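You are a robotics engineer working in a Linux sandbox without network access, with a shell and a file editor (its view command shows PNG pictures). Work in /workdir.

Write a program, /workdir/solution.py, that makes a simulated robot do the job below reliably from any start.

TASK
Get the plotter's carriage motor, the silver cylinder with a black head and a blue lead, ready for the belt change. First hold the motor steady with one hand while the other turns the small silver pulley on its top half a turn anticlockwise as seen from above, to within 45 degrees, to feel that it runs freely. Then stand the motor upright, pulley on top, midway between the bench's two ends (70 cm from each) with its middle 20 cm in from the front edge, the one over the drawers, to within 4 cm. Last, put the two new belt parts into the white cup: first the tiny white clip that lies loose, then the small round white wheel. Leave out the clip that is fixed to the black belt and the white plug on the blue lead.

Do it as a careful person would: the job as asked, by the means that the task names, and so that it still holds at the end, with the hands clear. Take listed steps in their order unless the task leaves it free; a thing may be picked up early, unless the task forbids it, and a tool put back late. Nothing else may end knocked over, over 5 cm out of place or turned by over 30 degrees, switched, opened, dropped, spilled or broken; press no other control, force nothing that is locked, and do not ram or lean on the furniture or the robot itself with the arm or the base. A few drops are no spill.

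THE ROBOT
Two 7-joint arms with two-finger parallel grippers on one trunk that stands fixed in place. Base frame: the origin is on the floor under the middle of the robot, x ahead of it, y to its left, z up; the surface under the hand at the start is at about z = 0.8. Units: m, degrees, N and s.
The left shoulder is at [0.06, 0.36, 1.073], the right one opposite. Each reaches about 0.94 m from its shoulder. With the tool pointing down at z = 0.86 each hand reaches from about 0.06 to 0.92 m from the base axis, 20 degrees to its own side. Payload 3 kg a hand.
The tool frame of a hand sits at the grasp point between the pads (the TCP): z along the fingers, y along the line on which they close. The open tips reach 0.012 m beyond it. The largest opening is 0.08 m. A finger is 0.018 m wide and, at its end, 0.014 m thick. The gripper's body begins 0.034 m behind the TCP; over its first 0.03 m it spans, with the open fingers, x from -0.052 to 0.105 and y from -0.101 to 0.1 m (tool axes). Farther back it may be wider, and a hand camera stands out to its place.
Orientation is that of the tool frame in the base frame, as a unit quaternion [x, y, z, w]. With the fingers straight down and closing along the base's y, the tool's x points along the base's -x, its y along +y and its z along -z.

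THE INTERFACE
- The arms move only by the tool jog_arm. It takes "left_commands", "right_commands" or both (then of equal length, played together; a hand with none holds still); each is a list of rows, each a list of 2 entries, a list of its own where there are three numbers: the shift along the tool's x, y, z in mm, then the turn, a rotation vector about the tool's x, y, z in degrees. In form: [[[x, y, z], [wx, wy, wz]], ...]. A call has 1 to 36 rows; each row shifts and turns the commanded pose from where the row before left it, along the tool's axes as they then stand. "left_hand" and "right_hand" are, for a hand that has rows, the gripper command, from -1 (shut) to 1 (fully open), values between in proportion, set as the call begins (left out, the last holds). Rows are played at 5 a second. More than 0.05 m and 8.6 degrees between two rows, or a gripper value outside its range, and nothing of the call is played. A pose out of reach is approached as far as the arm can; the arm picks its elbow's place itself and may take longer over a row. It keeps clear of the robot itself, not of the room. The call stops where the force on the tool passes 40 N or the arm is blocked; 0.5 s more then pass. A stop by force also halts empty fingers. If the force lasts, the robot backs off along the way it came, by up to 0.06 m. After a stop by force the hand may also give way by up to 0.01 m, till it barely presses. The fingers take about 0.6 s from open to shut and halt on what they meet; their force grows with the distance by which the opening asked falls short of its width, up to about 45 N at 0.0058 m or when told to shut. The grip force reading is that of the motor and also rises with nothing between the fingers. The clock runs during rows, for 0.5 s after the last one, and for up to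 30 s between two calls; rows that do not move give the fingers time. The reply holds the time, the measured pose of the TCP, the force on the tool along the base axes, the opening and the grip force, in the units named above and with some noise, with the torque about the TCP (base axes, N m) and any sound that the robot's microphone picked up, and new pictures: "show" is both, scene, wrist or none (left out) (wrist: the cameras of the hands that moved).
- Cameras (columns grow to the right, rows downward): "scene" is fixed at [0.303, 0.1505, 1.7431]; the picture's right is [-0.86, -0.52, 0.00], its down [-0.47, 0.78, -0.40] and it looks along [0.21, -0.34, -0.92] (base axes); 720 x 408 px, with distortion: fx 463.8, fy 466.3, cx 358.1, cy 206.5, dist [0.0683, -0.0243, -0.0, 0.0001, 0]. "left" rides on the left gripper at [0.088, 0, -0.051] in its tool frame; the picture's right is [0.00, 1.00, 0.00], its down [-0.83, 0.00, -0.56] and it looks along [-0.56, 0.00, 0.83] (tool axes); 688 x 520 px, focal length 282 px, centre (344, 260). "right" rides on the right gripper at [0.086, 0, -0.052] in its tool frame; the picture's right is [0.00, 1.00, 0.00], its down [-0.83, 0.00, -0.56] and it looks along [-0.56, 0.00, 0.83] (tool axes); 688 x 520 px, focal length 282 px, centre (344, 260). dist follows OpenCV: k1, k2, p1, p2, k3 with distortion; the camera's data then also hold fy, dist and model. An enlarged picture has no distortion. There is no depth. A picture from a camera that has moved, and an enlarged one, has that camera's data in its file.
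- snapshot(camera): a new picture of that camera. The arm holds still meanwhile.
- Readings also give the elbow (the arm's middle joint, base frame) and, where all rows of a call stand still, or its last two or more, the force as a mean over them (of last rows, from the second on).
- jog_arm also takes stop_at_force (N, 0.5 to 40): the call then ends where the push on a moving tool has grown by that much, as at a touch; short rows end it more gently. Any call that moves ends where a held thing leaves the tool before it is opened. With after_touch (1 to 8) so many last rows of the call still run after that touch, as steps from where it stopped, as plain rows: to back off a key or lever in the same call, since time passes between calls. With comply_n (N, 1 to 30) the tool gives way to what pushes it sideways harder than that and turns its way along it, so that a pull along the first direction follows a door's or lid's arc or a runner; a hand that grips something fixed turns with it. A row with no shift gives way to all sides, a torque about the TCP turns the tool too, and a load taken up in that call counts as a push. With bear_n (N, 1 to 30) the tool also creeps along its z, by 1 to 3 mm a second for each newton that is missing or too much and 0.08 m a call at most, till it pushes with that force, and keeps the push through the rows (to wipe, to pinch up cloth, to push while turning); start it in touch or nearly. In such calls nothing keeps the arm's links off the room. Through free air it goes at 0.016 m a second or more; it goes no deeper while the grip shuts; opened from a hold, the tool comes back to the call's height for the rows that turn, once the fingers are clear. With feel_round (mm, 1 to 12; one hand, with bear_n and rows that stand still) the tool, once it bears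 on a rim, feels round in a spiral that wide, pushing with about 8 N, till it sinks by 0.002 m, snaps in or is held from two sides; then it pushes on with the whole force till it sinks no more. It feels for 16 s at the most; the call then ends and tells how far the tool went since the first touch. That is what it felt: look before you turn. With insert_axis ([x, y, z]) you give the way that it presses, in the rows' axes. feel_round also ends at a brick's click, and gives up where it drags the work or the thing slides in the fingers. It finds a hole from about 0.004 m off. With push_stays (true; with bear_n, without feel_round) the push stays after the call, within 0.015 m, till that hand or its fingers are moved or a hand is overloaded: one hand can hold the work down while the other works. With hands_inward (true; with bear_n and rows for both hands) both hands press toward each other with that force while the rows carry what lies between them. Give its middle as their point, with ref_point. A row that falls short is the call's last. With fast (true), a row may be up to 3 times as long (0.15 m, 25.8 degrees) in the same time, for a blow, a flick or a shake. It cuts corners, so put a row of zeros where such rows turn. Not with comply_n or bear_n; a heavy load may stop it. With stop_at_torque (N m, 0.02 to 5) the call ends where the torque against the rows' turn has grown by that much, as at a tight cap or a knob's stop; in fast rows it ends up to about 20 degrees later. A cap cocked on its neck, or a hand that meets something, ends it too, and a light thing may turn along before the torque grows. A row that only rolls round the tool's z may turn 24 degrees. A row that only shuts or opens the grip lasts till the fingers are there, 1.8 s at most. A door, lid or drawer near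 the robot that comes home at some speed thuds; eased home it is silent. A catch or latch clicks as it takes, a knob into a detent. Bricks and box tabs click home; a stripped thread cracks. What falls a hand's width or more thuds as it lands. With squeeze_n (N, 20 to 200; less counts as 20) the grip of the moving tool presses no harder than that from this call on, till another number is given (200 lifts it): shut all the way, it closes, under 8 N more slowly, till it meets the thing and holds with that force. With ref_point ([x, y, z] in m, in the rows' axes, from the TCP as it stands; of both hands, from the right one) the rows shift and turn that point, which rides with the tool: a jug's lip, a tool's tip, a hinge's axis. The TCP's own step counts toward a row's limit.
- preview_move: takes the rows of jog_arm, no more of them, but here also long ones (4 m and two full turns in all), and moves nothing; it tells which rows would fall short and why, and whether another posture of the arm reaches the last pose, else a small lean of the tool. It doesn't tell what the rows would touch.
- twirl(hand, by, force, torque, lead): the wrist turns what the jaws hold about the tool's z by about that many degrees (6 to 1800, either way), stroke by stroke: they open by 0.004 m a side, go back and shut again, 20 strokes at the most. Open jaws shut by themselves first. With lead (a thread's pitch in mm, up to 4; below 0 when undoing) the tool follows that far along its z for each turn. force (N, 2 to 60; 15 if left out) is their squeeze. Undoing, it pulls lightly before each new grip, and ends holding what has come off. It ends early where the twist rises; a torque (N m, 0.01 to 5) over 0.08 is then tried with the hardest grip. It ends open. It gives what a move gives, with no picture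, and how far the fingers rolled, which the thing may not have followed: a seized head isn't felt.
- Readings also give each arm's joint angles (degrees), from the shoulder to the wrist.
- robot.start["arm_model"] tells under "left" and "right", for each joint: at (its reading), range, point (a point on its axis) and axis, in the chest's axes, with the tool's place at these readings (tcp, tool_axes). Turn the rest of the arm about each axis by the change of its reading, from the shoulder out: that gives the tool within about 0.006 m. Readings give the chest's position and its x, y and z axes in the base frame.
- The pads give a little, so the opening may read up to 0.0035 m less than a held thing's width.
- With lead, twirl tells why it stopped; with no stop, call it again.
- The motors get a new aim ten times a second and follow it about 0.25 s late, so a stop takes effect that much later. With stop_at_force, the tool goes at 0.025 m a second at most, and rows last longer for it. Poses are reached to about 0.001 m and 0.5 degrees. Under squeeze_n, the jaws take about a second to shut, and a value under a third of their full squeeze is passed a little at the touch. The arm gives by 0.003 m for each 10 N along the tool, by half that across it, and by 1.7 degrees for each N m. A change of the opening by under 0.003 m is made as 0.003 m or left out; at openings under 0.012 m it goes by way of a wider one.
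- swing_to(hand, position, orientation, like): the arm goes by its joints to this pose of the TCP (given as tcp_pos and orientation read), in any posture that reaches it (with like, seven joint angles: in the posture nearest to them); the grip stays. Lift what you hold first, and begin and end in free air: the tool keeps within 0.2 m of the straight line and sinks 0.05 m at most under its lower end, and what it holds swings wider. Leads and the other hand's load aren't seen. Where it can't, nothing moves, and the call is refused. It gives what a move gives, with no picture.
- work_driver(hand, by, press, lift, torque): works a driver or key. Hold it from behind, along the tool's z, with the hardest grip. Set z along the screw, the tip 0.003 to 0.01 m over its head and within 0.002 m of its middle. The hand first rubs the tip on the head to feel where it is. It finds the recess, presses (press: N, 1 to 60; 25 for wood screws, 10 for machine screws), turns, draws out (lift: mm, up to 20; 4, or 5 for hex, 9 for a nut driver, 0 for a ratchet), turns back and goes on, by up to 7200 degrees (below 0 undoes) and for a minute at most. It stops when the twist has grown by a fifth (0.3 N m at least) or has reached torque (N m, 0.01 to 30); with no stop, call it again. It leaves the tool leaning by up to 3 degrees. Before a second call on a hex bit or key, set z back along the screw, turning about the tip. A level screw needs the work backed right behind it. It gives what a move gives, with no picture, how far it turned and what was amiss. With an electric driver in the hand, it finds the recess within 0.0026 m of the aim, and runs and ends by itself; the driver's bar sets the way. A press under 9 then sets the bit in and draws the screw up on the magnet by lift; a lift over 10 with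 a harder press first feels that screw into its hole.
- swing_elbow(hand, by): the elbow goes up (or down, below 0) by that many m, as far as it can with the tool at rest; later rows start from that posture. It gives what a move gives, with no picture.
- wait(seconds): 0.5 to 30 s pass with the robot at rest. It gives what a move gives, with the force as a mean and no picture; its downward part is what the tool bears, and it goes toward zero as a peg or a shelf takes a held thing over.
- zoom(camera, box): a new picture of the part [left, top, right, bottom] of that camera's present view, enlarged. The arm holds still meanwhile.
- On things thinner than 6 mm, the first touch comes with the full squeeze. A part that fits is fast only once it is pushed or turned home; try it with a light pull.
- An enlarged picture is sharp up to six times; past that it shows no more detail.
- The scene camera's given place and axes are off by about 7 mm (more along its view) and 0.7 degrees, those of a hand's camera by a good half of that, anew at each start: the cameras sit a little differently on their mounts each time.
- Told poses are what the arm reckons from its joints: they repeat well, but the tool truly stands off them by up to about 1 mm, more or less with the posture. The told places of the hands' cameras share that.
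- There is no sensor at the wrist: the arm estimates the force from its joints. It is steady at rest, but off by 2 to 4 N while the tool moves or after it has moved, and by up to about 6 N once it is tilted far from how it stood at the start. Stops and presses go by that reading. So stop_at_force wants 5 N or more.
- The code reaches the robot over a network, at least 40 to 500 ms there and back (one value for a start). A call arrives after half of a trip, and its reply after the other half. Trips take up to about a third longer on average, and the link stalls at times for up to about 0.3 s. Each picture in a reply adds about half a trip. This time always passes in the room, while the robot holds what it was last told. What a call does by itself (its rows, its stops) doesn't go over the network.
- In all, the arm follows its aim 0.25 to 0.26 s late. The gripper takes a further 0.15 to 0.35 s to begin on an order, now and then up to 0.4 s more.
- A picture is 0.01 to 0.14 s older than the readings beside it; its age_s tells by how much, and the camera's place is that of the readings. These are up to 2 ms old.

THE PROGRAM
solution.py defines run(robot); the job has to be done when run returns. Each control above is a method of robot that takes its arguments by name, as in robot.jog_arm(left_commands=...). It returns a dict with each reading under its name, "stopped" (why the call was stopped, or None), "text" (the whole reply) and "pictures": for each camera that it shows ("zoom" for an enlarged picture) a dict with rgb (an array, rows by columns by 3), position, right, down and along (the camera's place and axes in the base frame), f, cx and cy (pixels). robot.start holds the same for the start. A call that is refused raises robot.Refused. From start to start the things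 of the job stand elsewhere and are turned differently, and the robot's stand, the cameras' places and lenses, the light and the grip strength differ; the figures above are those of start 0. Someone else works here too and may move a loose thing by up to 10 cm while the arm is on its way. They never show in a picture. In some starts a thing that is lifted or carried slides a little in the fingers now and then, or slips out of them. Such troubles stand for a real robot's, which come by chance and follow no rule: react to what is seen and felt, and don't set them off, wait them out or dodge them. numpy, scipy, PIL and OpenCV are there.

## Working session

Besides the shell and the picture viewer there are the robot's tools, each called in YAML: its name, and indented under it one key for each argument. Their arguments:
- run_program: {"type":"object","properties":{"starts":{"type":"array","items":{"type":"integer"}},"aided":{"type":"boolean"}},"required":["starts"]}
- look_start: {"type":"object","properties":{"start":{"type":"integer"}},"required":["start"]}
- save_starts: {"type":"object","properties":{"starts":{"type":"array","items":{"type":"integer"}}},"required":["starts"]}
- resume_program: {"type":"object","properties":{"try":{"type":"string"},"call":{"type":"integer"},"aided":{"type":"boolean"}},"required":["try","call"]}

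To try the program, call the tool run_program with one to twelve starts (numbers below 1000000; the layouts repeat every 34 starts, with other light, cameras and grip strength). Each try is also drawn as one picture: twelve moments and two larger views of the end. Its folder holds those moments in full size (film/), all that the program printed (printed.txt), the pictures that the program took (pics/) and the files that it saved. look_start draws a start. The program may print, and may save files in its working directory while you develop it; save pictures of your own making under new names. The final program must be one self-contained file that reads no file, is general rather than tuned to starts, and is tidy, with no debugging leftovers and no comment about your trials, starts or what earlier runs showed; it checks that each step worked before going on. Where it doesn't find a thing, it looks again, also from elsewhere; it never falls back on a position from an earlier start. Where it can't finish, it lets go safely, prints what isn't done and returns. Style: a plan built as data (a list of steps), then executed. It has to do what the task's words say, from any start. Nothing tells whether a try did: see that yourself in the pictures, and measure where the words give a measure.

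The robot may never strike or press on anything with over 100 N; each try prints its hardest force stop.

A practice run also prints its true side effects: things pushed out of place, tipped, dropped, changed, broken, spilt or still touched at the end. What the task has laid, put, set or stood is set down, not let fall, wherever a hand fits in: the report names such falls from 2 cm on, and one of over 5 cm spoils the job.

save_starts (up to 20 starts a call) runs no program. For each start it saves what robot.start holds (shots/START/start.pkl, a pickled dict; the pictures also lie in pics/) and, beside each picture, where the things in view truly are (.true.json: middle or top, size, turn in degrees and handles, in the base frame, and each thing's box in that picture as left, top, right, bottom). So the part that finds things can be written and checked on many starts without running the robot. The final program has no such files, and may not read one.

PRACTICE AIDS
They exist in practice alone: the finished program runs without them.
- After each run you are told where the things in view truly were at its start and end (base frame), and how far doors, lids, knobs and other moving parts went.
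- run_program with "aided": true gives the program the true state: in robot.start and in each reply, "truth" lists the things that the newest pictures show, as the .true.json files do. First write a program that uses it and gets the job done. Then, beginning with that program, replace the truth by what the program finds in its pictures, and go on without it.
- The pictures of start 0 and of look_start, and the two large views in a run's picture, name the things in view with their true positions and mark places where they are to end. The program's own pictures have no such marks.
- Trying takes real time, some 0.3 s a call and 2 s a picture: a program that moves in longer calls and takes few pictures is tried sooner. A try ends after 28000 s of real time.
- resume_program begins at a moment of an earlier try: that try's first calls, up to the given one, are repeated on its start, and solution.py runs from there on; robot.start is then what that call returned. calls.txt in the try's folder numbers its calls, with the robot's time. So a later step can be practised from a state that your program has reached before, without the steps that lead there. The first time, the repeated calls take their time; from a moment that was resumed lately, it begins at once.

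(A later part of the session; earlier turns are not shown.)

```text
truly, at the end (base frame, m): carriage motor middle [0.648, -0.066, 0.859], turned -90.0 degrees; motor pulley middle [0.633, -0.056, 0.92], turned to -0.0 degrees (shut 0.0, open 360.0); spare belt clip middle [0.718, -0.074, 0.81], turned 9.0 degrees; rinsing cup middle [0.66, -0.26, 0.828], turned 88.0 degrees; right mount screw middle [0.64, -0.074, 0.908], turned -90.0 degrees; left mount screw middle [0.627, -0.034, 0.908], turned -90.0 degrees; rear mount screw middle [0.664, -0.042, 0.908], turned -90.0 degrees; tension spring middle [0.686, -0.079, 0.912], turned -90.0 degrees; motor lead middle [0.612, 0.05, 0.803]; dusting brush middle [0.845, -0.222, 0.804], turned -82.0 degrees; sponge middle [0.685, 0.25, 0.816]; new black ink cartridge middle [0.95, -0.169, 0.836], turned 0.0 degrees; new cyan ink cartridge middle [0.95, -0.2, 0.836], turned 0.0 degrees; cartridge tray middle [0.95, -0.215, 0.815], turned -90.0 degrees; new magenta ink cartridge middle [0.95, -0.231, 0.836], turned 0.0 degrees; volts dial middle [0.844, 0.255, 0.861], turned to 0.0 degrees (shut 0.0, open 240.0)
truly, parts that move: motor pulley turns from 0 (shut) to 360 (open) degrees: -0 at the start, -0 to -0 on the way, -0 at the end; volts dial turns from 0 (shut) to 240 (open) degrees: 0 at the start, 0 to 0 on the way, 0 at the end; tester power switch turns from -12 (shut) to 12 (open) degrees: -12 at the start, -12 to -12 on the way, -12 at the end; middle bench drawer slides from 0 (shut) to 330 (open) mm: 0 at the start, 0 to 0 on the way, 0 at the end
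 0.08 0.1 [-1.3, -0.1, 1.0] None
right go [ 0.6613 -0.32    1.0899] err [ 0.6191 -0.5    -1.3085] ang 0.13 None F [-0.4, -0.6, -0.1] q [0.5, 24.8, 3.6, 79.1, 0.1, 98.3, 4.2] w 0.08 t 34.7
right go [ 0.6613 -0.03    1.0899] err [-1.2809 -0.1     0.7915] ang 0.24 None F [-0.9, -0.2, 0.9] q [20.8, 47.5, 10.6, 42.5, 3.0, 109.9, 30.1] w 0.08 t 37.3
right go [ 0.6651 -0.085   1.0389] err [-0.2441  0.3958 -0.0176] ang 0.71 None F [-0.9, -0.4, 0.2] q [9.6, 35.0, 8.7, 74.5, 24.6, 90.0, 55.2] w 0.08 t 39.5
right go [ 0.6813 -0.2977  1.0089] err [0.8079 0.3915 1.0824] ang 0.48 None F [-0.8, 1.4, -0.1] q [-3.3, 27.3, 0.6, 89.9, 28.2, 83.1, 49.3] w 0.08 t 42.3
right go [ 0.7478 -0.1054  0.9889] err [-0.4944  0.1053 -0.6176] ang 0.37 None F [-0.7, -0.7, 0.6] q [9.1, 57.5, 7.1, 43.2, 23.1, 97.2, 59.7] w 0.08 t 44.9
right go [ 0.66 -0.26  1.  ] err [-0.5 -0.7 -1.8] ang 0.36 None F [-0.7, -0.6, 0.3] q [6.8, 14.4, 2.7, 110.8, -0.4, 54.9, 9.6] w 0.08 t 48.0
right grip -0.6 0.0164 0.1 [-0.3, -0.9, -0.6] None
right go [ 0.66 -0.26  0.92] err [ 1.2 -0.8  1.5] ang 0.26 None F [-0.2, 0.7, 0.3] q [7.2, 20.9, 2.3, 113.8, -1.3, 45.2, 10.2] w 0.0164 t 51.4
right go [ 0.66 -0.26  1.05] err [-0.3  0.1 -0.8] ang 0.23 None F [0.4, 0.8, -1.4] q [7.1, 11.3, 2.6, 107.1, -0.8, 61.6, 10.0] w 0.0164 t 53.2
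right go [ 0.35 -0.55  1.15] err [-1.7  0.6 -1.5] ang 0.58 None F [-0.1, 0.8, -1.3] q [-11.2, -41.0, -17.6, 142.8, -11.3, 77.4, -21.8] w 0.0164 t 56.2
left go [0.5279 0.0448 0.9889] err [ 1.5962  0.0852 -1.5176] ang 0.35 None F [-0.7, 0.2, 1.2] q [20.6, 31.0, 16.8, 86.5, -6.6, 98.3, 5.0] w 0.08 t 60.1
left go [0.5919 0.0333 0.9889] err [-0.2885  0.8548  0.8824] ang 0.22 None F [-1.3, -0.3, 0.7] q [22.2, 43.8, 14.9, 64.6, -8.0, 106.7, 4.6] w 0.08 t 62.0
left go [0.6009 0.0069 0.8781] err [-0.1415  0.3817  0.8827] ang 0.49 None F [0.9, -1.8, -2.3] q [2.5, 31.6, 23.9, 121.5, 129.9, 46.1, 13.5] w 0.08 t 68.8
left go [ 0.6316 -0.0533  0.86  ] err [-0.038  0.127 -1.2  ] ang 0.58 None F [-0.4, -1.3, -4.0] q [8.6, 41.1, 23.8, 107.9, 131.3, 39.7, 13.8] w 0.08 t 72.6
left grip -1 0.0472 40.5 [0.5, -1.5, -4.4] None
right grip -0.2 0.0324 0.0 [-0.7, -0.8, 0.1] None
right go [ 0.6377 -0.0769  1.0043] err [-0.1834  0.1897  0.4205] ang 0.28 None F [-2.1, 0.9, -0.1] q [8.2, 19.3, 10.4, 107.5, 44.6, 56.6, 71.2] w 0.0324 t 81.0
right go [ 0.6343 -0.0579  0.9313] err [ 0.6651 -0.3009 -0.0981] ang 0.30 None F [-0.3, -0.3, -0.2] q [9.3, 26.5, 11.8, 108.2, 47.9, 49.4, 66.1] w 0.0324 t 85.6
real 173.2304651737213

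start 6: the program ran to its end; ended at 78 s after 44 calls; force stops 0; side effects: motor is still touched; picture: runs/006_start6/film.png
truly, at the start (base frame, m): carriage motor middle [0.648, -0.066, 0.859], turned -90.0 degrees; motor pulley middle [0.633, -0.056, 0.92], turned to -0.0 degrees (shut 0.0, open 360.0); service bench top [0.67, -0.03, 0.8], turned -90.0 degrees; spare belt clip middle [0.59, -0.41, 0.81], turned 9.0 degrees; rinsing cup middle [0.533, -0.302, 0.828], turned -116.0 degrees; spare idler pulley middle [0.552, 0.257, 0.807], turned -166.0 degrees; sponge middle [0.685, 0.25, 0.816]; star screwdriver middle [0.484, -0.45, 0.813], turned -90.0 degrees; volts dial middle [0.844, 0.255, 0.861], turned to 0.0 degrees (shut 0.0, open 240.0); left mount screw middle [0.627, -0.034, 0.908], turned -90.0 degrees; rear mount screw middle [0.664, -0.042, 0.908], turned -90.0 degrees; right mount screw middle [0.64, -0.074, 0.908], turned -90.0 degrees; felt oiler middle [0.628, -0.505, 0.807], turned -87.0 degrees; tester power switch middle [0.839, 0.311, 0.855], turned to -12.0 degrees (shut -12.0, open 12.0); tension spring middle [0.686, -0.079, 0.912], turned -90.0 degrees; motor lead middle [0.611, 0.048, 0.803]
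truly, at the end (base frame, m): carriage motor middle [0.647, -0.066, 0.859], turned -90.0 degrees; motor pulley middle [0.633, -0.056, 0.92], turned to 0.0 degrees (shut 0.0, open 360.0); service bench top [0.67, -0.03, 0.8], turned -90.0 degrees; spare belt clip middle [0.59, -0.41, 0.81], turned 9.0 degrees; rinsing cup middle [0.533, -0.302, 0.828], turned -116.0 degrees; spare idler pulley middle [0.552, 0.257, 0.807], turned -166.0 degrees; right mount screw middle [0.64, -0.074, 0.908], turned -90.0 degrees; left mount screw middle [0.627, -0.034, 0.908], turned -90.0 degrees; rear mount screw middle [0.664, -0.042, 0.908], turned -90.0 degrees; tension spring middle [0.686, -0.08, 0.912], turned -90.0 degrees; motor lead middle [0.611, 0.048, 0.803]; dusting brush middle [0.845, -0.221, 0.804], turned -82.0 degrees; sponge middle [0.685, 0.25, 0.816]; new black ink cartridge middle [0.95, -0.168, 0.836], turned 0.0 degrees; new cyan ink cartridge middle [0.95, -0.199, 0.836], turned 0.0 degrees; cartridge tray middle [0.95, -0.215, 0.815], turned -90.0 degrees
truly, parts that move: motor pulley turns from 0 (shut) to 360 (open) degrees: -0 at the start, -0 to -0 on the way, 0 at the end; volts dial turns from 0 (shut) to 240 (open) degrees: 0 at the start, 0 to 0 on the way, 0 at the end; tester power switch turns from -12 (shut) to 12 (open) degrees: -12 at the start, -12 to -12 on the way, -12 at the end; middle bench drawer slides from 0 (shut) to 330 (open) mm: 0 at the start, 0 to 0 on the way, 0 at the end
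.539, -0.628, 0.807] [0.52, -0.653, 0.807] -130.0 -135.0 None
MOVED cover screw [0.52, -0.653, 0.807] [0.54, -0.669, 0.807] -135.0 100.0 None
right go [ 0.59 -0.41  1.  ] err [-0.7 -0.1 -1. ] ang 0.28 None F [1.0, 0.7, -3.4] q [-7.9, 2.2, 2.5, 127.1, -0.3, 50.8, -5.4] w 0.0796 t 39.3
right go [ 0.59 -0.41  0.88] err [ 0.3 -0.1  0.5] ang 0.34 None F [1.0, 1.0, -0.6] q [-7.6, 14.7, 2.1, 130.9, -0.9, 34.4, -4.4] w 0.0796 t 40.5
MOVED cover screw [0.54, -0.669, 0.807] [0.539, -0.628, 0.807] 100.0 -130.0 40.5
MOVED cover screw [0.539, -0.628, 0.807] [0.54, -0.669, 0.807] -130.0 100.0 40.5
right go [ 0.59 -0.41  1.  ] err [-0.1  0.1  0.3] ang 0.16 None F [0.8, 1.1, -2.5] q [-7.6, 2.1, 2.3, 127.0, -0.1, 51.0, -5.4] w 0.0796 t 41.7
right go [ 0.533 -0.302  1.   ] err [-0.3  0.1 -0.3] ang 0.26 None F [1.7, 1.5, -0.1] q [-1.4, -6.9, 8.5, 137.9, 1.1, 48.9, 6.3] w 0.0796 t 43.1
right grip -0.6 0.0164 0.2 [0.7, 1.3, -1.2] None
right go [ 0.533 -0.302  0.92 ] err [-0.2  0.3  0.2] ang 0.20 None F [0.7, 1.9, 0.8] q [-1.5, 2.0, 8.5, 141.4, -0.6, 36.7, 7.5] w 0.0164 t 46.0
MOVED cover screw [0.54, -0.669, 0.807] [0.539, -0.628, 0.807] 100.0 -130.0 46.0
right go [ 0.533 -0.302  1.05 ] err [-0.4 -1.1 -0.4] ang 0.11 None F [1.7, 1.5, -1.4] q [-1.2, -10.9, 7.9, 134.2, 1.7, 56.6, 5.6] w 0.0164 t 47.4
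right go [ 0.35 -0.55  1.15] err [ 1.3  0.2 -1.7] ang 0.32 None F [2.1, 0.4, 0.9] q [-16.7, -39.7, -13.1, 142.9, -8.4, 76.3, -25.1] w 0.0164 t 50.6
left go [0.5279 0.0448 0.9889] err [-1.4038 -0.5148 -0.5176] ang 0.26 None F [0.4, -0.5, -0.7] q [17.5, 30.9, 20.9, 87.2, -8.2, 98.1, 6.2] w 0.0796 t 54.2
left go [0.5944 0.2481 0.9889] err [0.2288 0.1704 0.9824] ang 0.48 None F [0.9, -2.3, -1.3] q [2.4, 26.2, 11.2, 92.8, -3.6, 95.4, 2.6] w 0.0796 t 56.1
left go [0.6009 0.0069 0.8781] err [-0.0415  0.5817 -0.2173] ang 0.40 None F [-0.7, 0.7, 1.8] q [0.8, 32.0, 25.8, 121.3, 130.1, 44.8, 12.8] w 0.0796 t 61.5
left go [ 0.6316 -0.0533  0.86  ] err [-1.238  0.227  0.   ] ang 0.23 None F [-0.3, 2.1, 0.0] q [6.9, 41.5, 25.5, 108.1, 131.4, 39.7, 12.3] w 0.0796 t 65.1
left grip -1 0.0472 32.9 [-0.7, 3.7, 0.3] None
right grip -0.2 0.0324 0.1 [0.7, 1.4, -1.3] None
right go [ 0.6367 -0.0779  1.0043] err [ 1.2166 -0.9103  0.4205] ang 0.28 None F [0.9, 5.3, 0.8] q [3.1, 19.7, 15.6, 107.7, 43.2, 55.9, 71.8] w 0.0324 t 74.2
right go [ 0.6333 -0.0589  0.9313] err [-0.1349 -0.2009 -0.2981] ang 0.27 None F [0.0, 4.9, 1.6] q [5.2, 26.6, 16.5, 108.8, 45.1, 47.9, 67.9] w 0.0324 t 77.9
real 165.8574676513672

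start 8: the program ran to its end; ended at 79 s after 44 calls; force stops 0; side effects: motor is still touched; picture: runs/006_start8/film.png
truly, at the start (base frame, m): carriage motor middle [0.626, -0.084, 0.859], turned -104.0 degrees; motor pulley middle [0.614, -0.071, 0.92], turned to -0.0 degrees (shut 0.0, open 360.0); service bench top [0.67, -0.03, 0.8], turned -90.0 degrees; spare belt clip middle [0.466, 0.004, 0.81], turned 66.0 degrees; rinsing cup middle [0.523, -0.304, 0.828], turned 55.0 degrees; spare idler pulley middle [0.557, 0.12, 0.807], turned -31.0 degrees; left mount screw middle [0.613, -0.048, 0.908], turned -104.0 degrees; rear mount screw middle [0.647, -0.065, 0.908], turned -104.0 degrees; right mount screw middle [0.616, -0.09, 0.908], turned -104.0 degrees; tension spring middle [0.66, -0.106, 0.912], turned -104.0 degrees; star screwdriver middle [0.484, -0.45, 0.813], turned -90.0 degrees; motor lead plug middle [0.507, 0.084, 0.806], turned 76.0 degrees; sponge middle [0.685, 0.25, 0.816]; motor lead middle [0.617, 0.035, 0.803]; felt oiler middle [0.628, -0.505, 0.807], turned -87.0 degrees; foam swab middle [0.547, -0.533, 0.806], turned -90.0 degrees
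truly, at the end (base frame, m): carriage motor middle [0.626, -0.085, 0.859], turned -104.0 degrees; motor pulley middle [0.614, -0.071, 0.92], turned to 0.0 degrees (shut 0.0, open 360.0); service bench top [0.67, -0.03, 0.8], turned -90.0 degrees; rinsing cup middle [0.523, -0.304, 0.828], turned 55.0 degrees; right mount screw middle [0.616, -0.091, 0.908], turned -104.0 degrees; left mount screw middle [0.613, -0.049, 0.908], turned -104.0 degrees; rear mount screw middle [0.647, -0.065, 0.908], turned -104.0 degrees; tension spring middle [0.66, -0.107, 0.912], turned -104.0 degrees; motor lead middle [0.617, 0.035, 0.803]; dusting brush middle [0.845, -0.222, 0.804], turned -82.0 degrees; sponge middle [0.685, 0.25, 0.816]; new black ink cartridge middle [0.95, -0.169, 0.836], turned 0.0 degrees; new cyan ink cartridge middle [0.95, -0.2, 0.836], turned 0.0 degrees; cartridge tray middle [0.95, -0.215, 0.815], turned -90.0 degrees; star screwdriver middle [0.484, -0.45, 0.813], turned -90.0 degrees; motor tester middle [0.865, 0.25, 0.829], turned -90.0 degrees
truly, parts that move: motor pulley turns from 0 (shut) to 360 (open) degrees: -0 at the start, -0 to -0 on the way, 0 at the end; middle bench drawer slides from 0 (shut) to 330 (open) mm: 0 at the start, 0 to 0 on the way, 0 at the end; volts dial turns from 0 (shut) to 240 (open) degrees: 0 at the start, 0 to 0 on the way, 0 at the end; tester power switch turns from -12 (shut) to 12 (open) degrees: -12 at the start, -12 to -12 on the way, -12 at the end
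 [-1.9, 18.6, 9.9, 101.1, -2.5, 94.3, 1.9] w 0.0795 t 33.7
MOVED cover screw [0.52, -0.653, 0.807] [0.539, -0.628, 0.807] -135.0 -130.0 33.7
right go [0.4982 0.0329 0.9889] err [-1.1322  0.1021 -1.0176] ang 0.70 None F [-1.0, -1.4, 0.7] q [23.5, 37.4, 25.4, 78.3, -11.5, 102.4, 8.1] w 0.0795 t 36.4
right go [0.466 0.004 1.   ] err [ 0.4 -0.8  0. ] ang 0.66 None F [-0.7, 0.1, 1.7] q [18.4, 4.3, 23.5, 124.9, -1.8, 50.7, 42.8] w 0.0795 t 38.9
right go [0.466 0.004 0.88 ] err [-0.2  0.9 -0.3] ang 0.26 None F [-1.4, 1.9, 2.2] q [20.8, 17.7, 20.8, 128.1, -10.5, 35.7, 49.6] w 0.0795 t 40.4
right go [0.466 0.004 1.   ] err [ 0.2 -0.5  0.6] ang 0.26 None F [-0.8, -0.1, 0.1] q [18.8, 4.4, 23.3, 124.5, -2.2, 51.4, 43.7] w 0.0795 t 41.9
right go [ 0.523 -0.304  1.   ] err [1.5 1.6 1.4] ang 0.36 None F [-1.4, -0.4, 0.7] q [2.6, -8.4, 4.5, 139.3, 0.5, 48.9, 6.7] w 0.0795 t 44.9
right grip -0.6 0.0162 0.1 [-1.1, 0.7, 1.4] None
right go [ 0.523 -0.304  0.92 ] err [-0.7 -0.1  0.5] ang 0.32 None F [-1.9, 0.3, 1.4] q [2.4, 0.4, 4.4, 143.3, 0.3, 36.5, 6.6] w 0.0162 t 48.9
right go [ 0.523 -0.304  1.05 ] err [-0.5  0.6  0. ] ang 0.49 None F [-0.5, 1.1, 1.1] q [2.6, -12.7, 4.4, 136.1, 0.8, 56.4, 6.4] w 0.0162 t 50.4
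right go [ 0.35 -0.55  1.15] err [ 1.3 -1.1  0.2] ang 0.36 None F [-0.6, 1.5, 1.5] q [-12.0, -40.6, -16.8, 142.6, -11.1, 76.9, -22.7] w 0.0162 t 52.6
left go [0.5438 0.0613 0.9889] err [-0.8341  0.5432 -0.9176] ang 0.25 None F [-0.5, -0.4, -0.5] q [21.0, 30.9, 13.7, 85.9, -5.5, 98.2, 4.2] w 0.08 t 56.1
MOVED cover screw [0.539, -0.628, 0.807] [0.52, -0.653, 0.807] -130.0 -135.0 56.1
left go [0.596  0.1012 0.9889] err [ 0.2175 -0.3754  0.4824] ang 0.41 None F [-0.6, -0.8, -0.8] q [17.8, 36.6, 11.0, 76.1, -5.0, 102.1, 3.0] w 0.08 t 57.4
left go [ 0.5819 -0.0081  0.8781] err [ 0.0585 -0.2183 -0.0173] ang 0.23 None F [0.7, 1.4, -0.3] q [2.1, 31.3, 26.6, 123.0, 133.3, 45.2, 10.5] w 0.08 t 63.2
left go [ 0.6126 -0.0683  0.86  ] err [-0.438  0.027  0.5  ] ang 0.29 None F [1.4, 2.9, -0.8] q [8.4, 40.6, 26.1, 109.7, 136.0, 39.5, 9.2] w 0.08 t 66.7
left grip -1 0.0476 28.6 [1.0, 2.4, -0.7] None
right grip -0.2 0.0322 0.0 [-0.5, 0.9, 0.7] None
right go [ 0.6177 -0.0919  1.0043] err [ 0.3166 -1.1103 -2.1795] ang 0.47 None F [-1.3, -1.0, 1.5] q [6.4, 16.1, 11.1, 112.4, 45.4, 56.4, 69.4] w 0.0322 t 74.3
right go [ 0.6143 -0.0729  0.9313] err [0.6651 0.7991 0.6019] ang 0.55 None F [-2.0, 0.5, 0.8] q [8.0, 22.8, 12.7, 113.8, 49.4, 47.9, 64.1] w 0.0322 t 78.2
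real 164.22252869606018

start 9: the program ran to its end; ended at 76 s after 44 calls; force stops 0; side effects: motor is still touched; picture: runs/006_start9/film.png
truly, at the start (base frame, m): carriage motor middle [0.598, -0.066, 0.859], turned -90.0 degrees; motor pulley middle [0.583, -0.056, 0.92], turned to -0.0 degrees (shut 0.0, open 360.0); service bench top [0.62, -0.03, 0.8], turned -90.0 degrees; spare belt clip middle [0.46, -0.359, 0.81], turned 20.0 degrees; rinsing cup middle [0.567, -0.244, 0.828], turned -176.0 degrees; spare idler pulley middle [0.486, 0.052, 0.807], turned 167.0 degrees; left mount screw middle [0.577, -0.034, 0.908], turned -90.0 degrees; rear mount screw middle [0.614, -0.042, 0.908], turned -90.0 degrees; right mount screw middle [0.59, -0.074, 0.908], turned -90.0 degrees; tension spring middle [0.636, -0.079, 0.912], turned -90.0 degrees; motor lead middle [0.561, 0.048, 0.803]; motor lead plug middle [0.442, 0.069, 0.806], turned 90.0 degrees; sponge middle [0.635, 0.25, 0.816]; star screwdriver middle [0.434, -0.45, 0.813], turned -90.0 degrees; felt oiler middle [0.578, -0.505, 0.807], turned -87.0 degrees; volts dial middle [0.794, 0.255, 0.861], turned to 0.0 degrees (shut 0.0, open 240.0)
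truly, at the end (base frame, m): carriage motor middle [0.598, -0.066, 0.859], turned -90.0 degrees; motor pulley middle [0.583, -0.056, 0.92], turned to 0.0 degrees (shut 0.0, open 360.0); spare belt clip middle [0.46, -0.359, 0.81], turned 20.0 degrees; rinsing cup middle [0.567, -0.244, 0.828], turned -176.0 degrees; spare idler pulley middle [0.486, 0.052, 0.807], turned 167.0 degrees; right mount screw middle [0.59, -0.074, 0.908], turned -90.0 degrees; left mount screw middle [0.577, -0.034, 0.908], turned -90.0 degrees; rear mount screw middle [0.614, -0.042, 0.908], turned -90.0 degrees; tension spring middle [0.636, -0.08, 0.912], turned -90.0 degrees; motor lead middle [0.561, 0.048, 0.803]; motor lead plug middle [0.442, 0.069, 0.806], turned 90.0 degrees; middle bench drawer middle [0.46, -0.03, 0.691], slid to 0.0 (shut 0.0, open 0.33); dusting brush middle [0.795, -0.221, 0.804], turned -82.0 degrees; sponge middle [0.635, 0.25, 0.816]; new black ink cartridge middle [0.9, -0.168, 0.836], turned 0.0 degrees; new cyan ink cartridge middle [0.9, -0.199, 0.836], turned 0.0 degrees
truly, parts that move: motor pulley turns from 0 (shut) to 360 (open) degrees: -0 at the start, -0 to -0 on the way, 0 at the end; volts dial turns from 0 (shut) to 240 (open) degrees: 0 at the start, 0 to 0 on the way, 0 at the end; middle bench drawer slides from 0 (shut) to 330 (open) mm: 0 at the start, 0 to 0 on the way, 0 at the end; tester power switch turns from -12 (shut) to 12 (open) degrees: -12 at the start, -12 to -12 on the way, -12 at the end; right bench drawer slides from 0 (shut) to 330 (open) mm: 0 at the start, 0 to 0 on the way, 0 at the end
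2] q [-2.7, 8.5, 2.8, 118.3, -0.2, 87.1, 0.1] w 0.0796 t 37.8
MOVED cover screw [0.49, -0.669, 0.807] [0.489, -0.628, 0.807] 100.0 -130.0 37.8
MOVED cover screw [0.489, -0.628, 0.807] [0.47, -0.653, 0.807] -130.0 -135.0 37.8
MOVED cover screw [0.47, -0.653, 0.807] [0.489, -0.628, 0.807] -135.0 -130.0 None
MOVED cover screw [0.489, -0.628, 0.807] [0.47, -0.653, 0.807] -130.0 -135.0 None
right go [ 0.46  -0.359  1.   ] err [ 0.2  0.3 -0.4] ang 0.28 None F [0.1, 0.4, -0.4] q [-2.4, -20.1, 2.7, 151.3, 1.0, 48.8, -0.6] w 0.0796 t 39.6
right go [ 0.46  -0.359  0.88 ] err [0.9 0.5 0.5] ang 0.28 None F [-0.5, 0.0, 0.4] q [-2.5, -3.0, 2.8, 156.2, 0.7, 26.8, -0.5] w 0.0796 t 40.8
right go [ 0.46  -0.359  1.   ] err [-0.4 -0.7  0. ] ang 0.56 None F [-0.5, 0.2, -0.4] q [-2.4, -20.3, 2.6, 151.6, 1.0, 48.5, -0.2] w 0.0796 t 42.1
right go [ 0.567 -0.244  1.   ] err [-0.8  1.8 -0.2] ang 0.26 None F [0.0, 0.3, -0.1] q [2.7, 0.1, 10.4, 129.6, -0.3, 50.2, 13.3] w 0.0796 t 43.7
right grip -0.6 0.016 0.1 [0.0, 1.0, 0.8] None
right go [ 0.567 -0.244  0.92 ] err [ 0.1 -0.4  0.8] ang 0.11 None F [-1.0, 1.0, 0.0] q [2.8, 8.3, 9.9, 132.8, -2.2, 39.1, 14.4] w 0.016 t 46.7
right go [ 0.567 -0.244  1.05 ] err [-0.6  0.1 -0.9] ang 0.11 None F [-0.3, -0.4, -0.4] q [2.7, -3.6, 10.0, 126.1, 0.7, 57.3, 12.4] w 0.016 t 48.2
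right go [ 0.35 -0.55  1.15] err [ 1.1 -0.6 -0.5] ang 0.54 None F [-0.2, -0.1, 0.6] q [-13.7, -40.4, -15.7, 142.8, -9.9, 76.5, -23.7] w 0.016 t 50.8
left go [0.4764 0.0428 0.9889] err [ 1.5639 -0.0673  0.7824] ang 0.35 None F [0.3, 2.8, -0.5] q [22.8, 23.0, 16.6, 98.3, -4.9, 93.8, 4.3] w 0.08 t 54.2
left go [0.5211 0.0266 0.9889] err [-0.1811  0.7638  0.5824] ang 0.41 None F [0.5, 2.2, -0.8] q [23.5, 31.3, 15.6, 85.5, -6.0, 98.6, 4.2] w 0.08 t 55.4
left go [0.5509 0.0069 0.8781] err [0.0585 0.0817 0.7827] ang 0.15 None F [3.0, -0.6, -1.0] q [0.2, 27.3, 27.7, 129.9, 135.1, 47.7, 8.7] w 0.08 t 61.0
left go [ 0.5816 -0.0533  0.86  ] err [-0.638  0.427 -0.3  ] ang 0.32 None F [1.8, 0.1, -0.9] q [6.3, 36.8, 27.2, 117.1, 137.9, 42.2, 6.8] w 0.08 t 64.5
left grip -1 0.0472 29.1 [2.7, -0.3, -1.0] None
right grip -0.2 0.032 0.0 [-1.4, 0.4, 0.9] None
right go [ 0.5867 -0.0769  1.0043] err [-1.1834 -0.0103 -2.6795] ang 0.40 None F [-0.8, 0.9, 0.0] q [5.1, 12.2, 15.0, 118.3, 47.3, 53.6, 69.2] w 0.032 t 71.8
right go [ 0.5833 -0.0579  0.9313] err [0.9651 0.0991 0.5019] ang 0.52 None F [0.1, 0.5, 0.4] q [7.1, 19.7, 16.4, 119.0, 50.7, 44.8, 64.4] w 0.032 t 75.6
real 160.06346559524536

start 12: the program ran to its end; ended at 75 s after 44 calls; force stops 0; side effects: motor is still touched; picture: runs/006_start12/film.png
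truly, at the start (base frame, m): carriage motor middle [0.648, -0.016, 0.859], turned -90.0 degrees; motor pulley middle [0.633, -0.006, 0.92], turned to -0.0 degrees (shut 0.0, open 360.0); service bench top [0.67, 0.02, 0.8], turned -90.0 degrees; spare belt clip middle [0.48, -0.346, 0.81], turned 94.0 degrees; rinsing cup middle [0.57, -0.316, 0.828], turned 19.0 degrees; spare idler pulley middle [0.559, 0.278, 0.807], turned -19.0 degrees; left mount screw middle [0.627, 0.016, 0.908], turned -90.0 degrees; star screwdriver middle [0.484, -0.4, 0.813], turned -90.0 degrees; rear mount screw middle [0.664, 0.008, 0.908], turned -90.0 degrees; right mount screw middle [0.64, -0.024, 0.908], turned -90.0 degrees; felt oiler middle [0.628, -0.455, 0.807], turned -87.0 degrees; tension spring middle [0.686, -0.029, 0.912], turned -90.0 degrees; foam swab middle [0.548, -0.483, 0.806], turned -90.0 degrees; motor lead plug middle [0.492, 0.119, 0.806], turned 90.0 degrees; motor lead middle [0.611, 0.098, 0.803]; sponge middle [0.685, 0.3, 0.816]
truly, at the end (base frame, m): carriage motor middle [0.647, -0.016, 0.859], turned -90.0 degrees; motor pulley middle [0.633, -0.006, 0.92], turned to 0.0 degrees (shut 0.0, open 360.0); spare belt clip middle [0.48, -0.346, 0.81], turned 94.0 degrees; rinsing cup middle [0.57, -0.316, 0.828], turned 19.0 degrees; right mount screw middle [0.64, -0.024, 0.908], turned -90.0 degrees; left mount screw middle [0.627, 0.016, 0.908], turned -90.0 degrees; rear mount screw middle [0.664, 0.008, 0.908], turned -90.0 degrees; tension spring middle [0.686, -0.029, 0.912], turned -90.0 degrees; motor lead middle [0.611, 0.098, 0.803]; motor lead plug middle [0.492, 0.119, 0.806], turned 90.0 degrees; middle bench drawer middle [0.51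, 0.02, 0.691], slid to 0.0 (shut 0.0, open 0.33); dusting brush middle [0.845, -0.171, 0.804], turned -82.0 degrees; sponge middle [0.685, 0.3, 0.816]; new black ink cartridge middle [0.95, -0.118, 0.836], turned 0.0 degrees; new cyan ink cartridge middle [0.95, -0.149, 0.836], turned 0.0 degrees; cartridge tray middle [0.95, -0.165, 0.815], turned -90.0 degrees
truly, parts that move: motor pulley turns from 0 (shut) to 360 (open) degrees: -0 at the start, -0 to -0 on the way, 0 at the end; middle bench drawer slides from 0 (shut) to 330 (open) mm: 0 at the start, 0 to 0 on the way, 0 at the end; volts dial turns from 0 (shut) to 240 (open) degrees: 0 at the start, 0 to 0 on the way, 0 at the end; tester power switch turns from -12 (shut) to 12 (open) degrees: -12 at the start, -12 to -12 on the way, -12 at the end; right bench drawer slides from 0 (shut) to 330 (open) mm: 0 at the start, 0 to 0 on the way, 0 at the end; left bench drawer slides from 0 (shut) to 330 (open) mm: 0 at the start, 0 to 0 on the way, 0 at the end
.52, -0.603, 0.807] -130.0 -135.0 35.3
MOVED cover screw [0.52, -0.603, 0.807] [0.54, -0.619, 0.807] -135.0 100.0 35.3
MOVED cover screw [0.54, -0.619, 0.807] [0.539, -0.578, 0.807] 100.0 -130.0 None
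MOVED cover screw [0.539, -0.578, 0.807] [0.52, -0.603, 0.807] -130.0 -135.0 None
MOVED cover screw [0.52, -0.603, 0.807] [0.54, -0.619, 0.807] -135.0 100.0 None
right go [ 0.48  -0.346  1.   ] err [ 1.  -0.5  0.5] ang 0.34 None F [0.0, 0.5, -1.2] q [-4.9, -16.3, 6.8, 147.5, 2.5, 48.8, 0.2] w 0.0799 t 37.1
right go [ 0.48  -0.346  0.88 ] err [-0.3  0.7  0.1] ang 0.47 None F [-0.8, -0.4, -0.3] q [-5.1, -0.2, 7.1, 152.6, 0.2, 27.5, 1.5] w 0.0799 t 38.5
right go [ 0.48  -0.346  1.   ] err [ 0.1 -0.5 -0.3] ang 0.58 None F [0.3, -0.1, 0.1] q [-4.6, -16.7, 6.4, 148.2, 2.6, 47.9, 0.1] w 0.0799 t 39.7
right go [ 0.57  -0.316  1.   ] err [-0.8  0.2  0.6] ang 0.34 None F [0.0, 0.2, -0.3] q [-3.7, -1.1, 8.7, 131.0, 0.1, 50.4, 4.7] w 0.0799 t 41.6
right grip -0.6 0.0157 0.0 [-0.4, -0.1, -0.5] None
right go [ 0.57  -0.316  0.92 ] err [-0.1  0.6  0.2] ang 0.20 None F [-0.2, -1.6, 1.5] q [-3.5, 7.1, 8.4, 134.5, -1.5, 38.6, 6.0] w 0.0157 t 45.0
right go [ 0.57  -0.316  1.05 ] err [ 0.1 -0.2  0.1] ang 0.16 None F [0.6, -0.5, 0.1] q [-3.5, -4.8, 8.2, 127.4, 0.9, 57.3, 4.1] w 0.0157 t 46.4
right go [ 0.35 -0.55  1.15] err [-2.5  1.8  0. ] ang 0.28 None F [-0.7, 1.2, 0.4] q [-19.7, -40.2, -10.8, 143.2, -7.0, 76.5, -26.1] w 0.0157 t 48.7
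left go [0.5298 0.0979 0.9889] err [-1.9048  0.2902 -2.4176] ang 0.47 None F [0.2, 0.9, -0.4] q [16.7, 25.3, 14.9, 95.1, -5.0, 94.9, 4.0] w 0.0799 t 51.9
left go [0.6017 0.271  0.9889] err [ 0.1832  0.0196 -0.3176] ang 0.38 None F [0.6, -0.3, -1.6] q [4.3, 26.9, 5.9, 91.5, -1.8, 96.1, 1.2] w 0.0799 t 53.6
left go [0.6009 0.0569 0.8781] err [-0.3415 -0.2183  0.3827] ang 0.28 None F [-1.8, -0.8, 2.9] q [-2.1, 29.0, 22.8, 125.9, 125.0, 49.6, 15.3] w 0.0799 t 58.6
left go [ 0.6316 -0.0033  0.86  ] err [-0.038 -0.473 -0.5  ] ang 0.17 None F [-2.5, -1.2, 2.7] q [3.7, 38.0, 23.2, 113.7, 127.8, 43.9, 14.4] w 0.0799 t 62.0
left grip -1 0.0473 35.1 [-2.2, -1.3, 2.3] None
right grip -0.2 0.0317 0.1 [0.1, -0.4, 0.8] None
right go [ 0.6367 -0.0269  1.0043] err [ 0.5166 -1.4103  0.1205] ang 0.30 None F [-1.3, 0.0, -0.7] q [3.3, 22.7, 21.1, 105.0, 40.9, 51.8, 76.6] w 0.0317 t 70.4
right go [ 0.6333 -0.0079  0.9313] err [-0.1349  0.8991  0.0019] ang 0.35 None F [-1.5, 0.4, -1.1] q [5.9, 30.2, 21.4, 105.1, 41.9, 44.4, 73.6] w 0.0317 t 74.9
real 155.39609456062317

start 16: the program ran to its end; ended at 90 s after 44 calls; force stops 0; side effects: motor is still touched; picture: runs/006_start16/film.png
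truly, at the start (base frame, m): carriage motor middle [0.599, -0.037, 0.859], turned -156.0 degrees; motor pulley middle [0.602, -0.02, 0.92], turned to -0.0 degrees (shut 0.0, open 360.0); service bench top [0.62, 0.02, 0.8], turned -90.0 degrees; spare belt clip middle [0.484, -0.292, 0.81], turned -2.0 degrees; rinsing cup middle [0.418, -0.208, 0.828], turned -148.0 degrees; spare idler pulley middle [0.517, 0.288, 0.807], turned -119.0 degrees; sponge middle [0.635, 0.3, 0.816]; volts dial middle [0.794, 0.305, 0.861], turned to 0.0 degrees (shut 0.0, open 240.0); tester power switch middle [0.789, 0.361, 0.855], turned to -12.0 degrees (shut -12.0, open 12.0); motor lead plug middle [0.658, 0.16, 0.806], turned 24.0 degrees; tension spring middle [0.603, -0.078, 0.912], turned -156.0 degrees; motor tester middle [0.815, 0.3, 0.829], turned -90.0 degrees; left mount screw middle [0.62, -0.005, 0.908], turned -156.0 degrees; star screwdriver middle [0.434, -0.4, 0.813], turned -90.0 degrees; right mount screw middle [0.589, -0.033, 0.908], turned -156.0 degrees; rear mount screw middle [0.628, -0.042, 0.908], turned -156.0 degrees
truly, at the end (base frame, m): carriage motor middle [0.599, -0.037, 0.859], turned -156.0 degrees; motor pulley middle [0.602, -0.019, 0.92], turned to 0.0 degrees (shut 0.0, open 360.0); service bench top [0.62, 0.02, 0.8], turned -90.0 degrees; spare belt clip middle [0.484, -0.292, 0.81], turned -2.0 degrees; rinsing cup middle [0.474, -0.194, 0.828], turned -150.0 degrees; spare idler pulley middle [0.517, 0.288, 0.807], turned -119.0 degrees; right mount screw middle [0.589, -0.033, 0.908], turned -156.0 degrees; left mount screw middle [0.62, -0.005, 0.908], turned -156.0 degrees; rear mount screw middle [0.628, -0.042, 0.908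], turned -156.0 degrees; tension spring middle [0.603, -0.077, 0.912], turned -156.0 degrees; motor lead middle [0.688, 0.043, 0.803]; motor lead plug middle [0.658, 0.16, 0.806], turned 24.0 degrees; middle bench drawer middle [0.46, 0.02, 0.691], slid to 0.0 (shut 0.0, open 0.33); dusting brush middle [0.795, -0.171, 0.804], turned -82.0 degrees; new black ink cartridge middle [0.9, -0.118, 0.836], turned 0.0 degrees; sponge middle [0.635, 0.3, 0.816]
truly, parts that move: motor pulley turns from 0 (shut) to 360 (open) degrees: -0 at the start, -0 to -0 on the way, 0 at the end; volts dial turns from 0 (shut) to 240 (open) degrees: 0 at the start, 0 to 0 on the way, 0 at the end; tester power switch turns from -12 (shut) to 12 (open) degrees: -12 at the start, -12 to -12 on the way, -12 at the end; middle bench drawer slides from 0 (shut) to 330 (open) mm: 0 at the start, 0 to 0 on the way, 0 at the end; right bench drawer slides from 0 (shut) to 330 (open) mm: 0 at the start, 0 to 0 on the way, 0 at the end; left bench drawer slides from 0 (shut) to 330 (open) mm: 0 at the start, 0 to 0 on the way, 0 at the end
9] err [-0.5435 -0.3551  0.3824] ang 0.26 None F [-1.5, 0.6, 0.8] q [1.7, 13.4, 7.8, 111.5, -1.3, 89.2, 1.4] w 0.0799 t 42.9
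MOVED cover screw [0.49, -0.619, 0.807] [0.489, -0.578, 0.807] 100.0 -130.0 42.9
right go [ 0.484 -0.292  1.   ] err [ 0.4 -0.8 -0.4] ang 0.23 None F [-1.0, 0.7, 0.0] q [1.4, -14.9, 7.6, 146.3, 2.8, 48.5, 6.8] w 0.0799 t 45.4
right go [ 0.484 -0.292  0.88 ] err [-0.2  0.3  1.2] ang 0.34 None F [-1.4, 0.8, 0.5] q [0.9, 1.0, 8.3, 150.9, -1.2, 28.3, 10.2] w 0.0799 t 46.9
MOVED rinsing cup [0.418, -0.208, 0.828] [0.447, -0.201, 0.828] -148.0 -149.0 46.9
right go [ 0.484 -0.292  1.   ] err [ 0.3 -0.6 -0.9] ang 0.26 None F [-1.6, 1.1, 0.6] q [1.5, -14.8, 7.5, 146.3, 2.8, 48.4, 6.9] w 0.0799 t 48.5
right go [ 0.447 -0.201  1.   ] err [-0.6  0.  -0.2] ang 0.26 None F [-1.0, -0.5, -0.4] q [7.4, -17.4, 15.1, 148.2, 5.7, 48.8, 18.1] w 0.0799 t 49.9
right grip -0.6 0.0157 0.0 [-0.4, -0.3, 1.0] None
right go [ 0.447 -0.201  0.92 ] err [-0.2  0.1 -0.2] ang 0.28 None F [-1.8, 0.8, 0.6] q [6.4, -6.9, 16.4, 152.1, 3.1, 34.8, 20.2] w 0.0157 t 53.1
MOVED rinsing cup [0.447, -0.201, 0.828] [0.474, -0.194, 0.828] -149.0 -150.0 53.1
right go [ 0.447 -0.201  1.05 ] err [ 0.4 -0.7  0.2] ang 0.47 None F [-1.1, 1.6, 0.3] q [7.6, -21.7, 13.9, 144.0, 6.6, 57.1, 16.9] w 0.0157 t 54.9
right go [ 0.35 -0.55  1.15] err [0.4 0.3 1.2] ang 0.41 None F [-1.2, 0.9, -0.1] q [-11.9, -40.9, -16.9, 142.6, -11.1, 77.1, -22.6] w 0.0157 t 57.8
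left go [0.6849 0.1939 0.9889] err [-1.444  -1.4825 -1.7176] ang 0.37 None F [1.4, 0.7, 0.3] q [0.3, 32.8, 8.3, 85.1, 24.5, 82.0, 51.7] w 0.0799 t 61.3
left go [0.5598 0.2813 0.9889] err [-0.1623  0.8372  0.2824] ang 0.37 None F [0.9, 1.0, -1.2] q [-1.5, 19.2, 11.4, 103.4, -2.5, 91.8, 2.0] w 0.0799 t 64.6
left go [0.5699 0.0429 0.8781] err [-0.0415  1.0817  0.1827] ang 0.38 None F [1.4, 0.8, 2.1] q [-1.2, 26.7, 23.9, 130.3, 129.2, 50.5, 12.3] w 0.0799 t 71.5
left go [ 0.6006 -0.0173  0.86  ] err [ 0.362 -0.673 -0.8  ] ang 0.58 None F [1.3, 1.4, 2.2] q [4.8, 35.9, 24.3, 117.6, 132.2, 44.1, 11.3] w 0.0799 t 75.4
left grip -1 0.0477 32.9 [1.1, 1.6, 2.3] None
right grip -0.2 0.0316 0.1 [-1.6, 0.6, 1.5] None
right go [ 0.6057 -0.0409  1.0043] err [ 2.1166 -1.6103 -1.1795] ang 0.15 None F [-1.6, 0.3, 0.3] q [8.6, 17.0, 14.4, 111.8, 45.8, 52.3, 73.0] w 0.0316 t 84.8
right go [ 0.6023 -0.0219  0.9313] err [0.1651 0.1991 0.4019] ang 0.20 None F [-2.6, 0.3, 1.9] q [10.4, 24.3, 15.8, 112.4, 48.8, 44.6, 68.3] w 0.0316 t 89.2
real 185.73667168617249

start 20: the program ran to its end; ended at 97 s after 44 calls; force stops 0; side effects: motor is still touched; picture: runs/006_start20/film.png
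truly, at the start (base frame, m): carriage motor middle [0.698, -0.035, 0.859], turned -72.0 degrees; motor pulley middle [0.681, -0.03, 0.92], turned to -0.0 degrees (shut 0.0, open 360.0); service bench top [0.72, -0.03, 0.8], turned -90.0 degrees; spare belt clip middle [0.695, -0.386, 0.81], turned -128.0 degrees; rinsing cup middle [0.631, -0.288, 0.828], turned -148.0 degrees; spare idler pulley middle [0.61, 0.243, 0.807], turned -156.0 degrees; star screwdriver middle [0.534, -0.45, 0.813], turned -90.0 degrees; left mount screw middle [0.669, -0.011, 0.908], turned -72.0 degrees; rear mount screw middle [0.706, -0.007, 0.908], turned -72.0 degrees; right mount screw middle [0.693, -0.045, 0.908], turned -72.0 degrees; tension spring middle [0.739, -0.036, 0.912], turned -72.0 degrees; foam swab middle [0.598, -0.533, 0.806], turned -90.0 degrees; felt oiler middle [0.678, -0.505, 0.807], turned -87.0 degrees; motor lead middle [0.628, 0.061, 0.803]; sponge middle [0.735, 0.25, 0.816]; motor lead plug middle [0.508, 0.044, 0.806], turned 108.0 degrees
truly, at the end (base frame, m): carriage motor middle [0.698, -0.036, 0.859], turned -75.0 degrees; motor pulley middle [0.682, -0.031, 0.92], turned to -0.0 degrees (shut 0.0, open 360.0); spare belt clip middle [0.695, -0.386, 0.81], turned -128.0 degrees; rinsing cup middle [0.631, -0.288, 0.828], turned -148.0 degrees; right mount screw middle [0.693, -0.046, 0.908], turned -75.0 degrees; left mount screw middle [0.67, -0.011, 0.908], turned -75.0 degrees; rear mount screw middle [0.708, -0.009, 0.908], turned -75.0 degrees; tension spring middle [0.739, -0.04, 0.912], turned -75.0 degrees; motor lead middle [0.629, 0.062, 0.803]; motor lead plug middle [0.508, 0.044, 0.806], turned 108.0 degrees; middle bench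 drawer middle [0.56, -0.03, 0.691], slid to 0.0 (shut 0.0, open 0.33); sponge middle [0.735, 0.25, 0.816]; dusting brush middle [0.895, -0.221, 0.804], turned -82.0 degrees; new black ink cartridge middle [1.0, -0.168, 0.836], turned 0.0 degrees; volts dial middle [0.894, 0.255, 0.861], turned to 0.0 degrees (shut 0.0, open 240.0); new cyan ink cartridge middle [1.0, -0.199, 0.836], turned 0.0 degrees
truly, parts that move: motor pulley turns from 0 (shut) to 360 (open) degrees: -0 at the start, -0 to -0 on the way, -0 at the end; right bench drawer slides from 0 (shut) to 330 (open) mm: 0 at the start, 0 to 0 on the way, 0 at the end; middle bench drawer slides from 0 (shut) to 330 (open) mm: 0 at the start, 0 to 0 on the way, 0 at the end; volts dial turns from 0 (shut) to 240 (open) degrees: 0 at the start, 0 to 0 on the way, 0 at the end; tester power switch turns from -12 (shut) to 12 (open) degrees: -12 at the start, -12 to -12 on the way, -12 at the end; left bench drawer slides from 0 (shut) to 330 (open) mm: 0 at the start, 0 to 0 on the way, 0 at the end
q [-14.0, 33.8, -0.3, 82.6, 28.8, 84.3, 50.1] w 0.08 t 45.8
MOVED cover screw [0.589, -0.628, 0.807] [0.59, -0.669, 0.807] -130.0 100.0 45.8
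MOVED cover screw [0.59, -0.669, 0.807] [0.589, -0.628, 0.807] 100.0 -130.0 None
MOVED cover screw [0.589, -0.628, 0.807] [0.59, -0.669, 0.807] -130.0 100.0 None
right go [ 0.695 -0.386  1.   ] err [-0.9 -0.5 -0.1] ang 0.60 None F [0.1, -3.1, -1.4] q [-6.0, 18.5, 4.0, 104.5, -1.9, 56.7, -1.5] w 0.08 t 49.7
right go [ 0.695 -0.386  0.88 ] err [-0.1  1.3 -0.2] ang 0.26 None F [-0.5, -1.2, 0.3] q [-7.1, 29.0, 5.2, 107.9, -3.5, 43.4, 0.2] w 0.08 t 51.2
right go [ 0.695 -0.386  1.   ] err [-0.1 -1.2 -0.2] ang 0.41 None F [0.9, -1.9, 0.5] q [-7.6, 18.9, 5.7, 104.0, -2.0, 57.2, -0.9] w 0.08 t 53.2
right go [ 0.631 -0.288  1.   ] err [-0.5  0.6  0. ] ang 0.47 None F [-0.8, -0.5, 0.5] q [-1.6, 9.2, 9.3, 117.8, -2.3, 53.3, 8.6] w 0.08 t 55.0
right grip -0.6 0.016 0.1 [-0.7, -0.5, 0.7] None
right go [ 0.631 -0.288  0.92 ] err [0.3 0.5 0.6] ang 0.34 None F [-2.0, -0.3, 0.8] q [-1.2, 16.3, 8.6, 121.3, -3.7, 42.5, 9.6] w 0.016 t 58.9
right go [ 0.631 -0.288  1.05 ] err [ 0.5 -1.4 -0.8] ang 0.40 None F [-1.4, -1.7, -2.3] q [-1.7, 6.1, 9.0, 114.2, -0.9, 60.0, 7.9] w 0.016 t 60.8
right go [ 0.35 -0.55  1.15] err [ 0.6 -0.8 -0.6] ang 0.26 None F [0.1, -0.3, -1.0] q [-18.3, -39.6, -12.0, 142.8, -7.6, 76.4, -25.7] w 0.016 t 64.5
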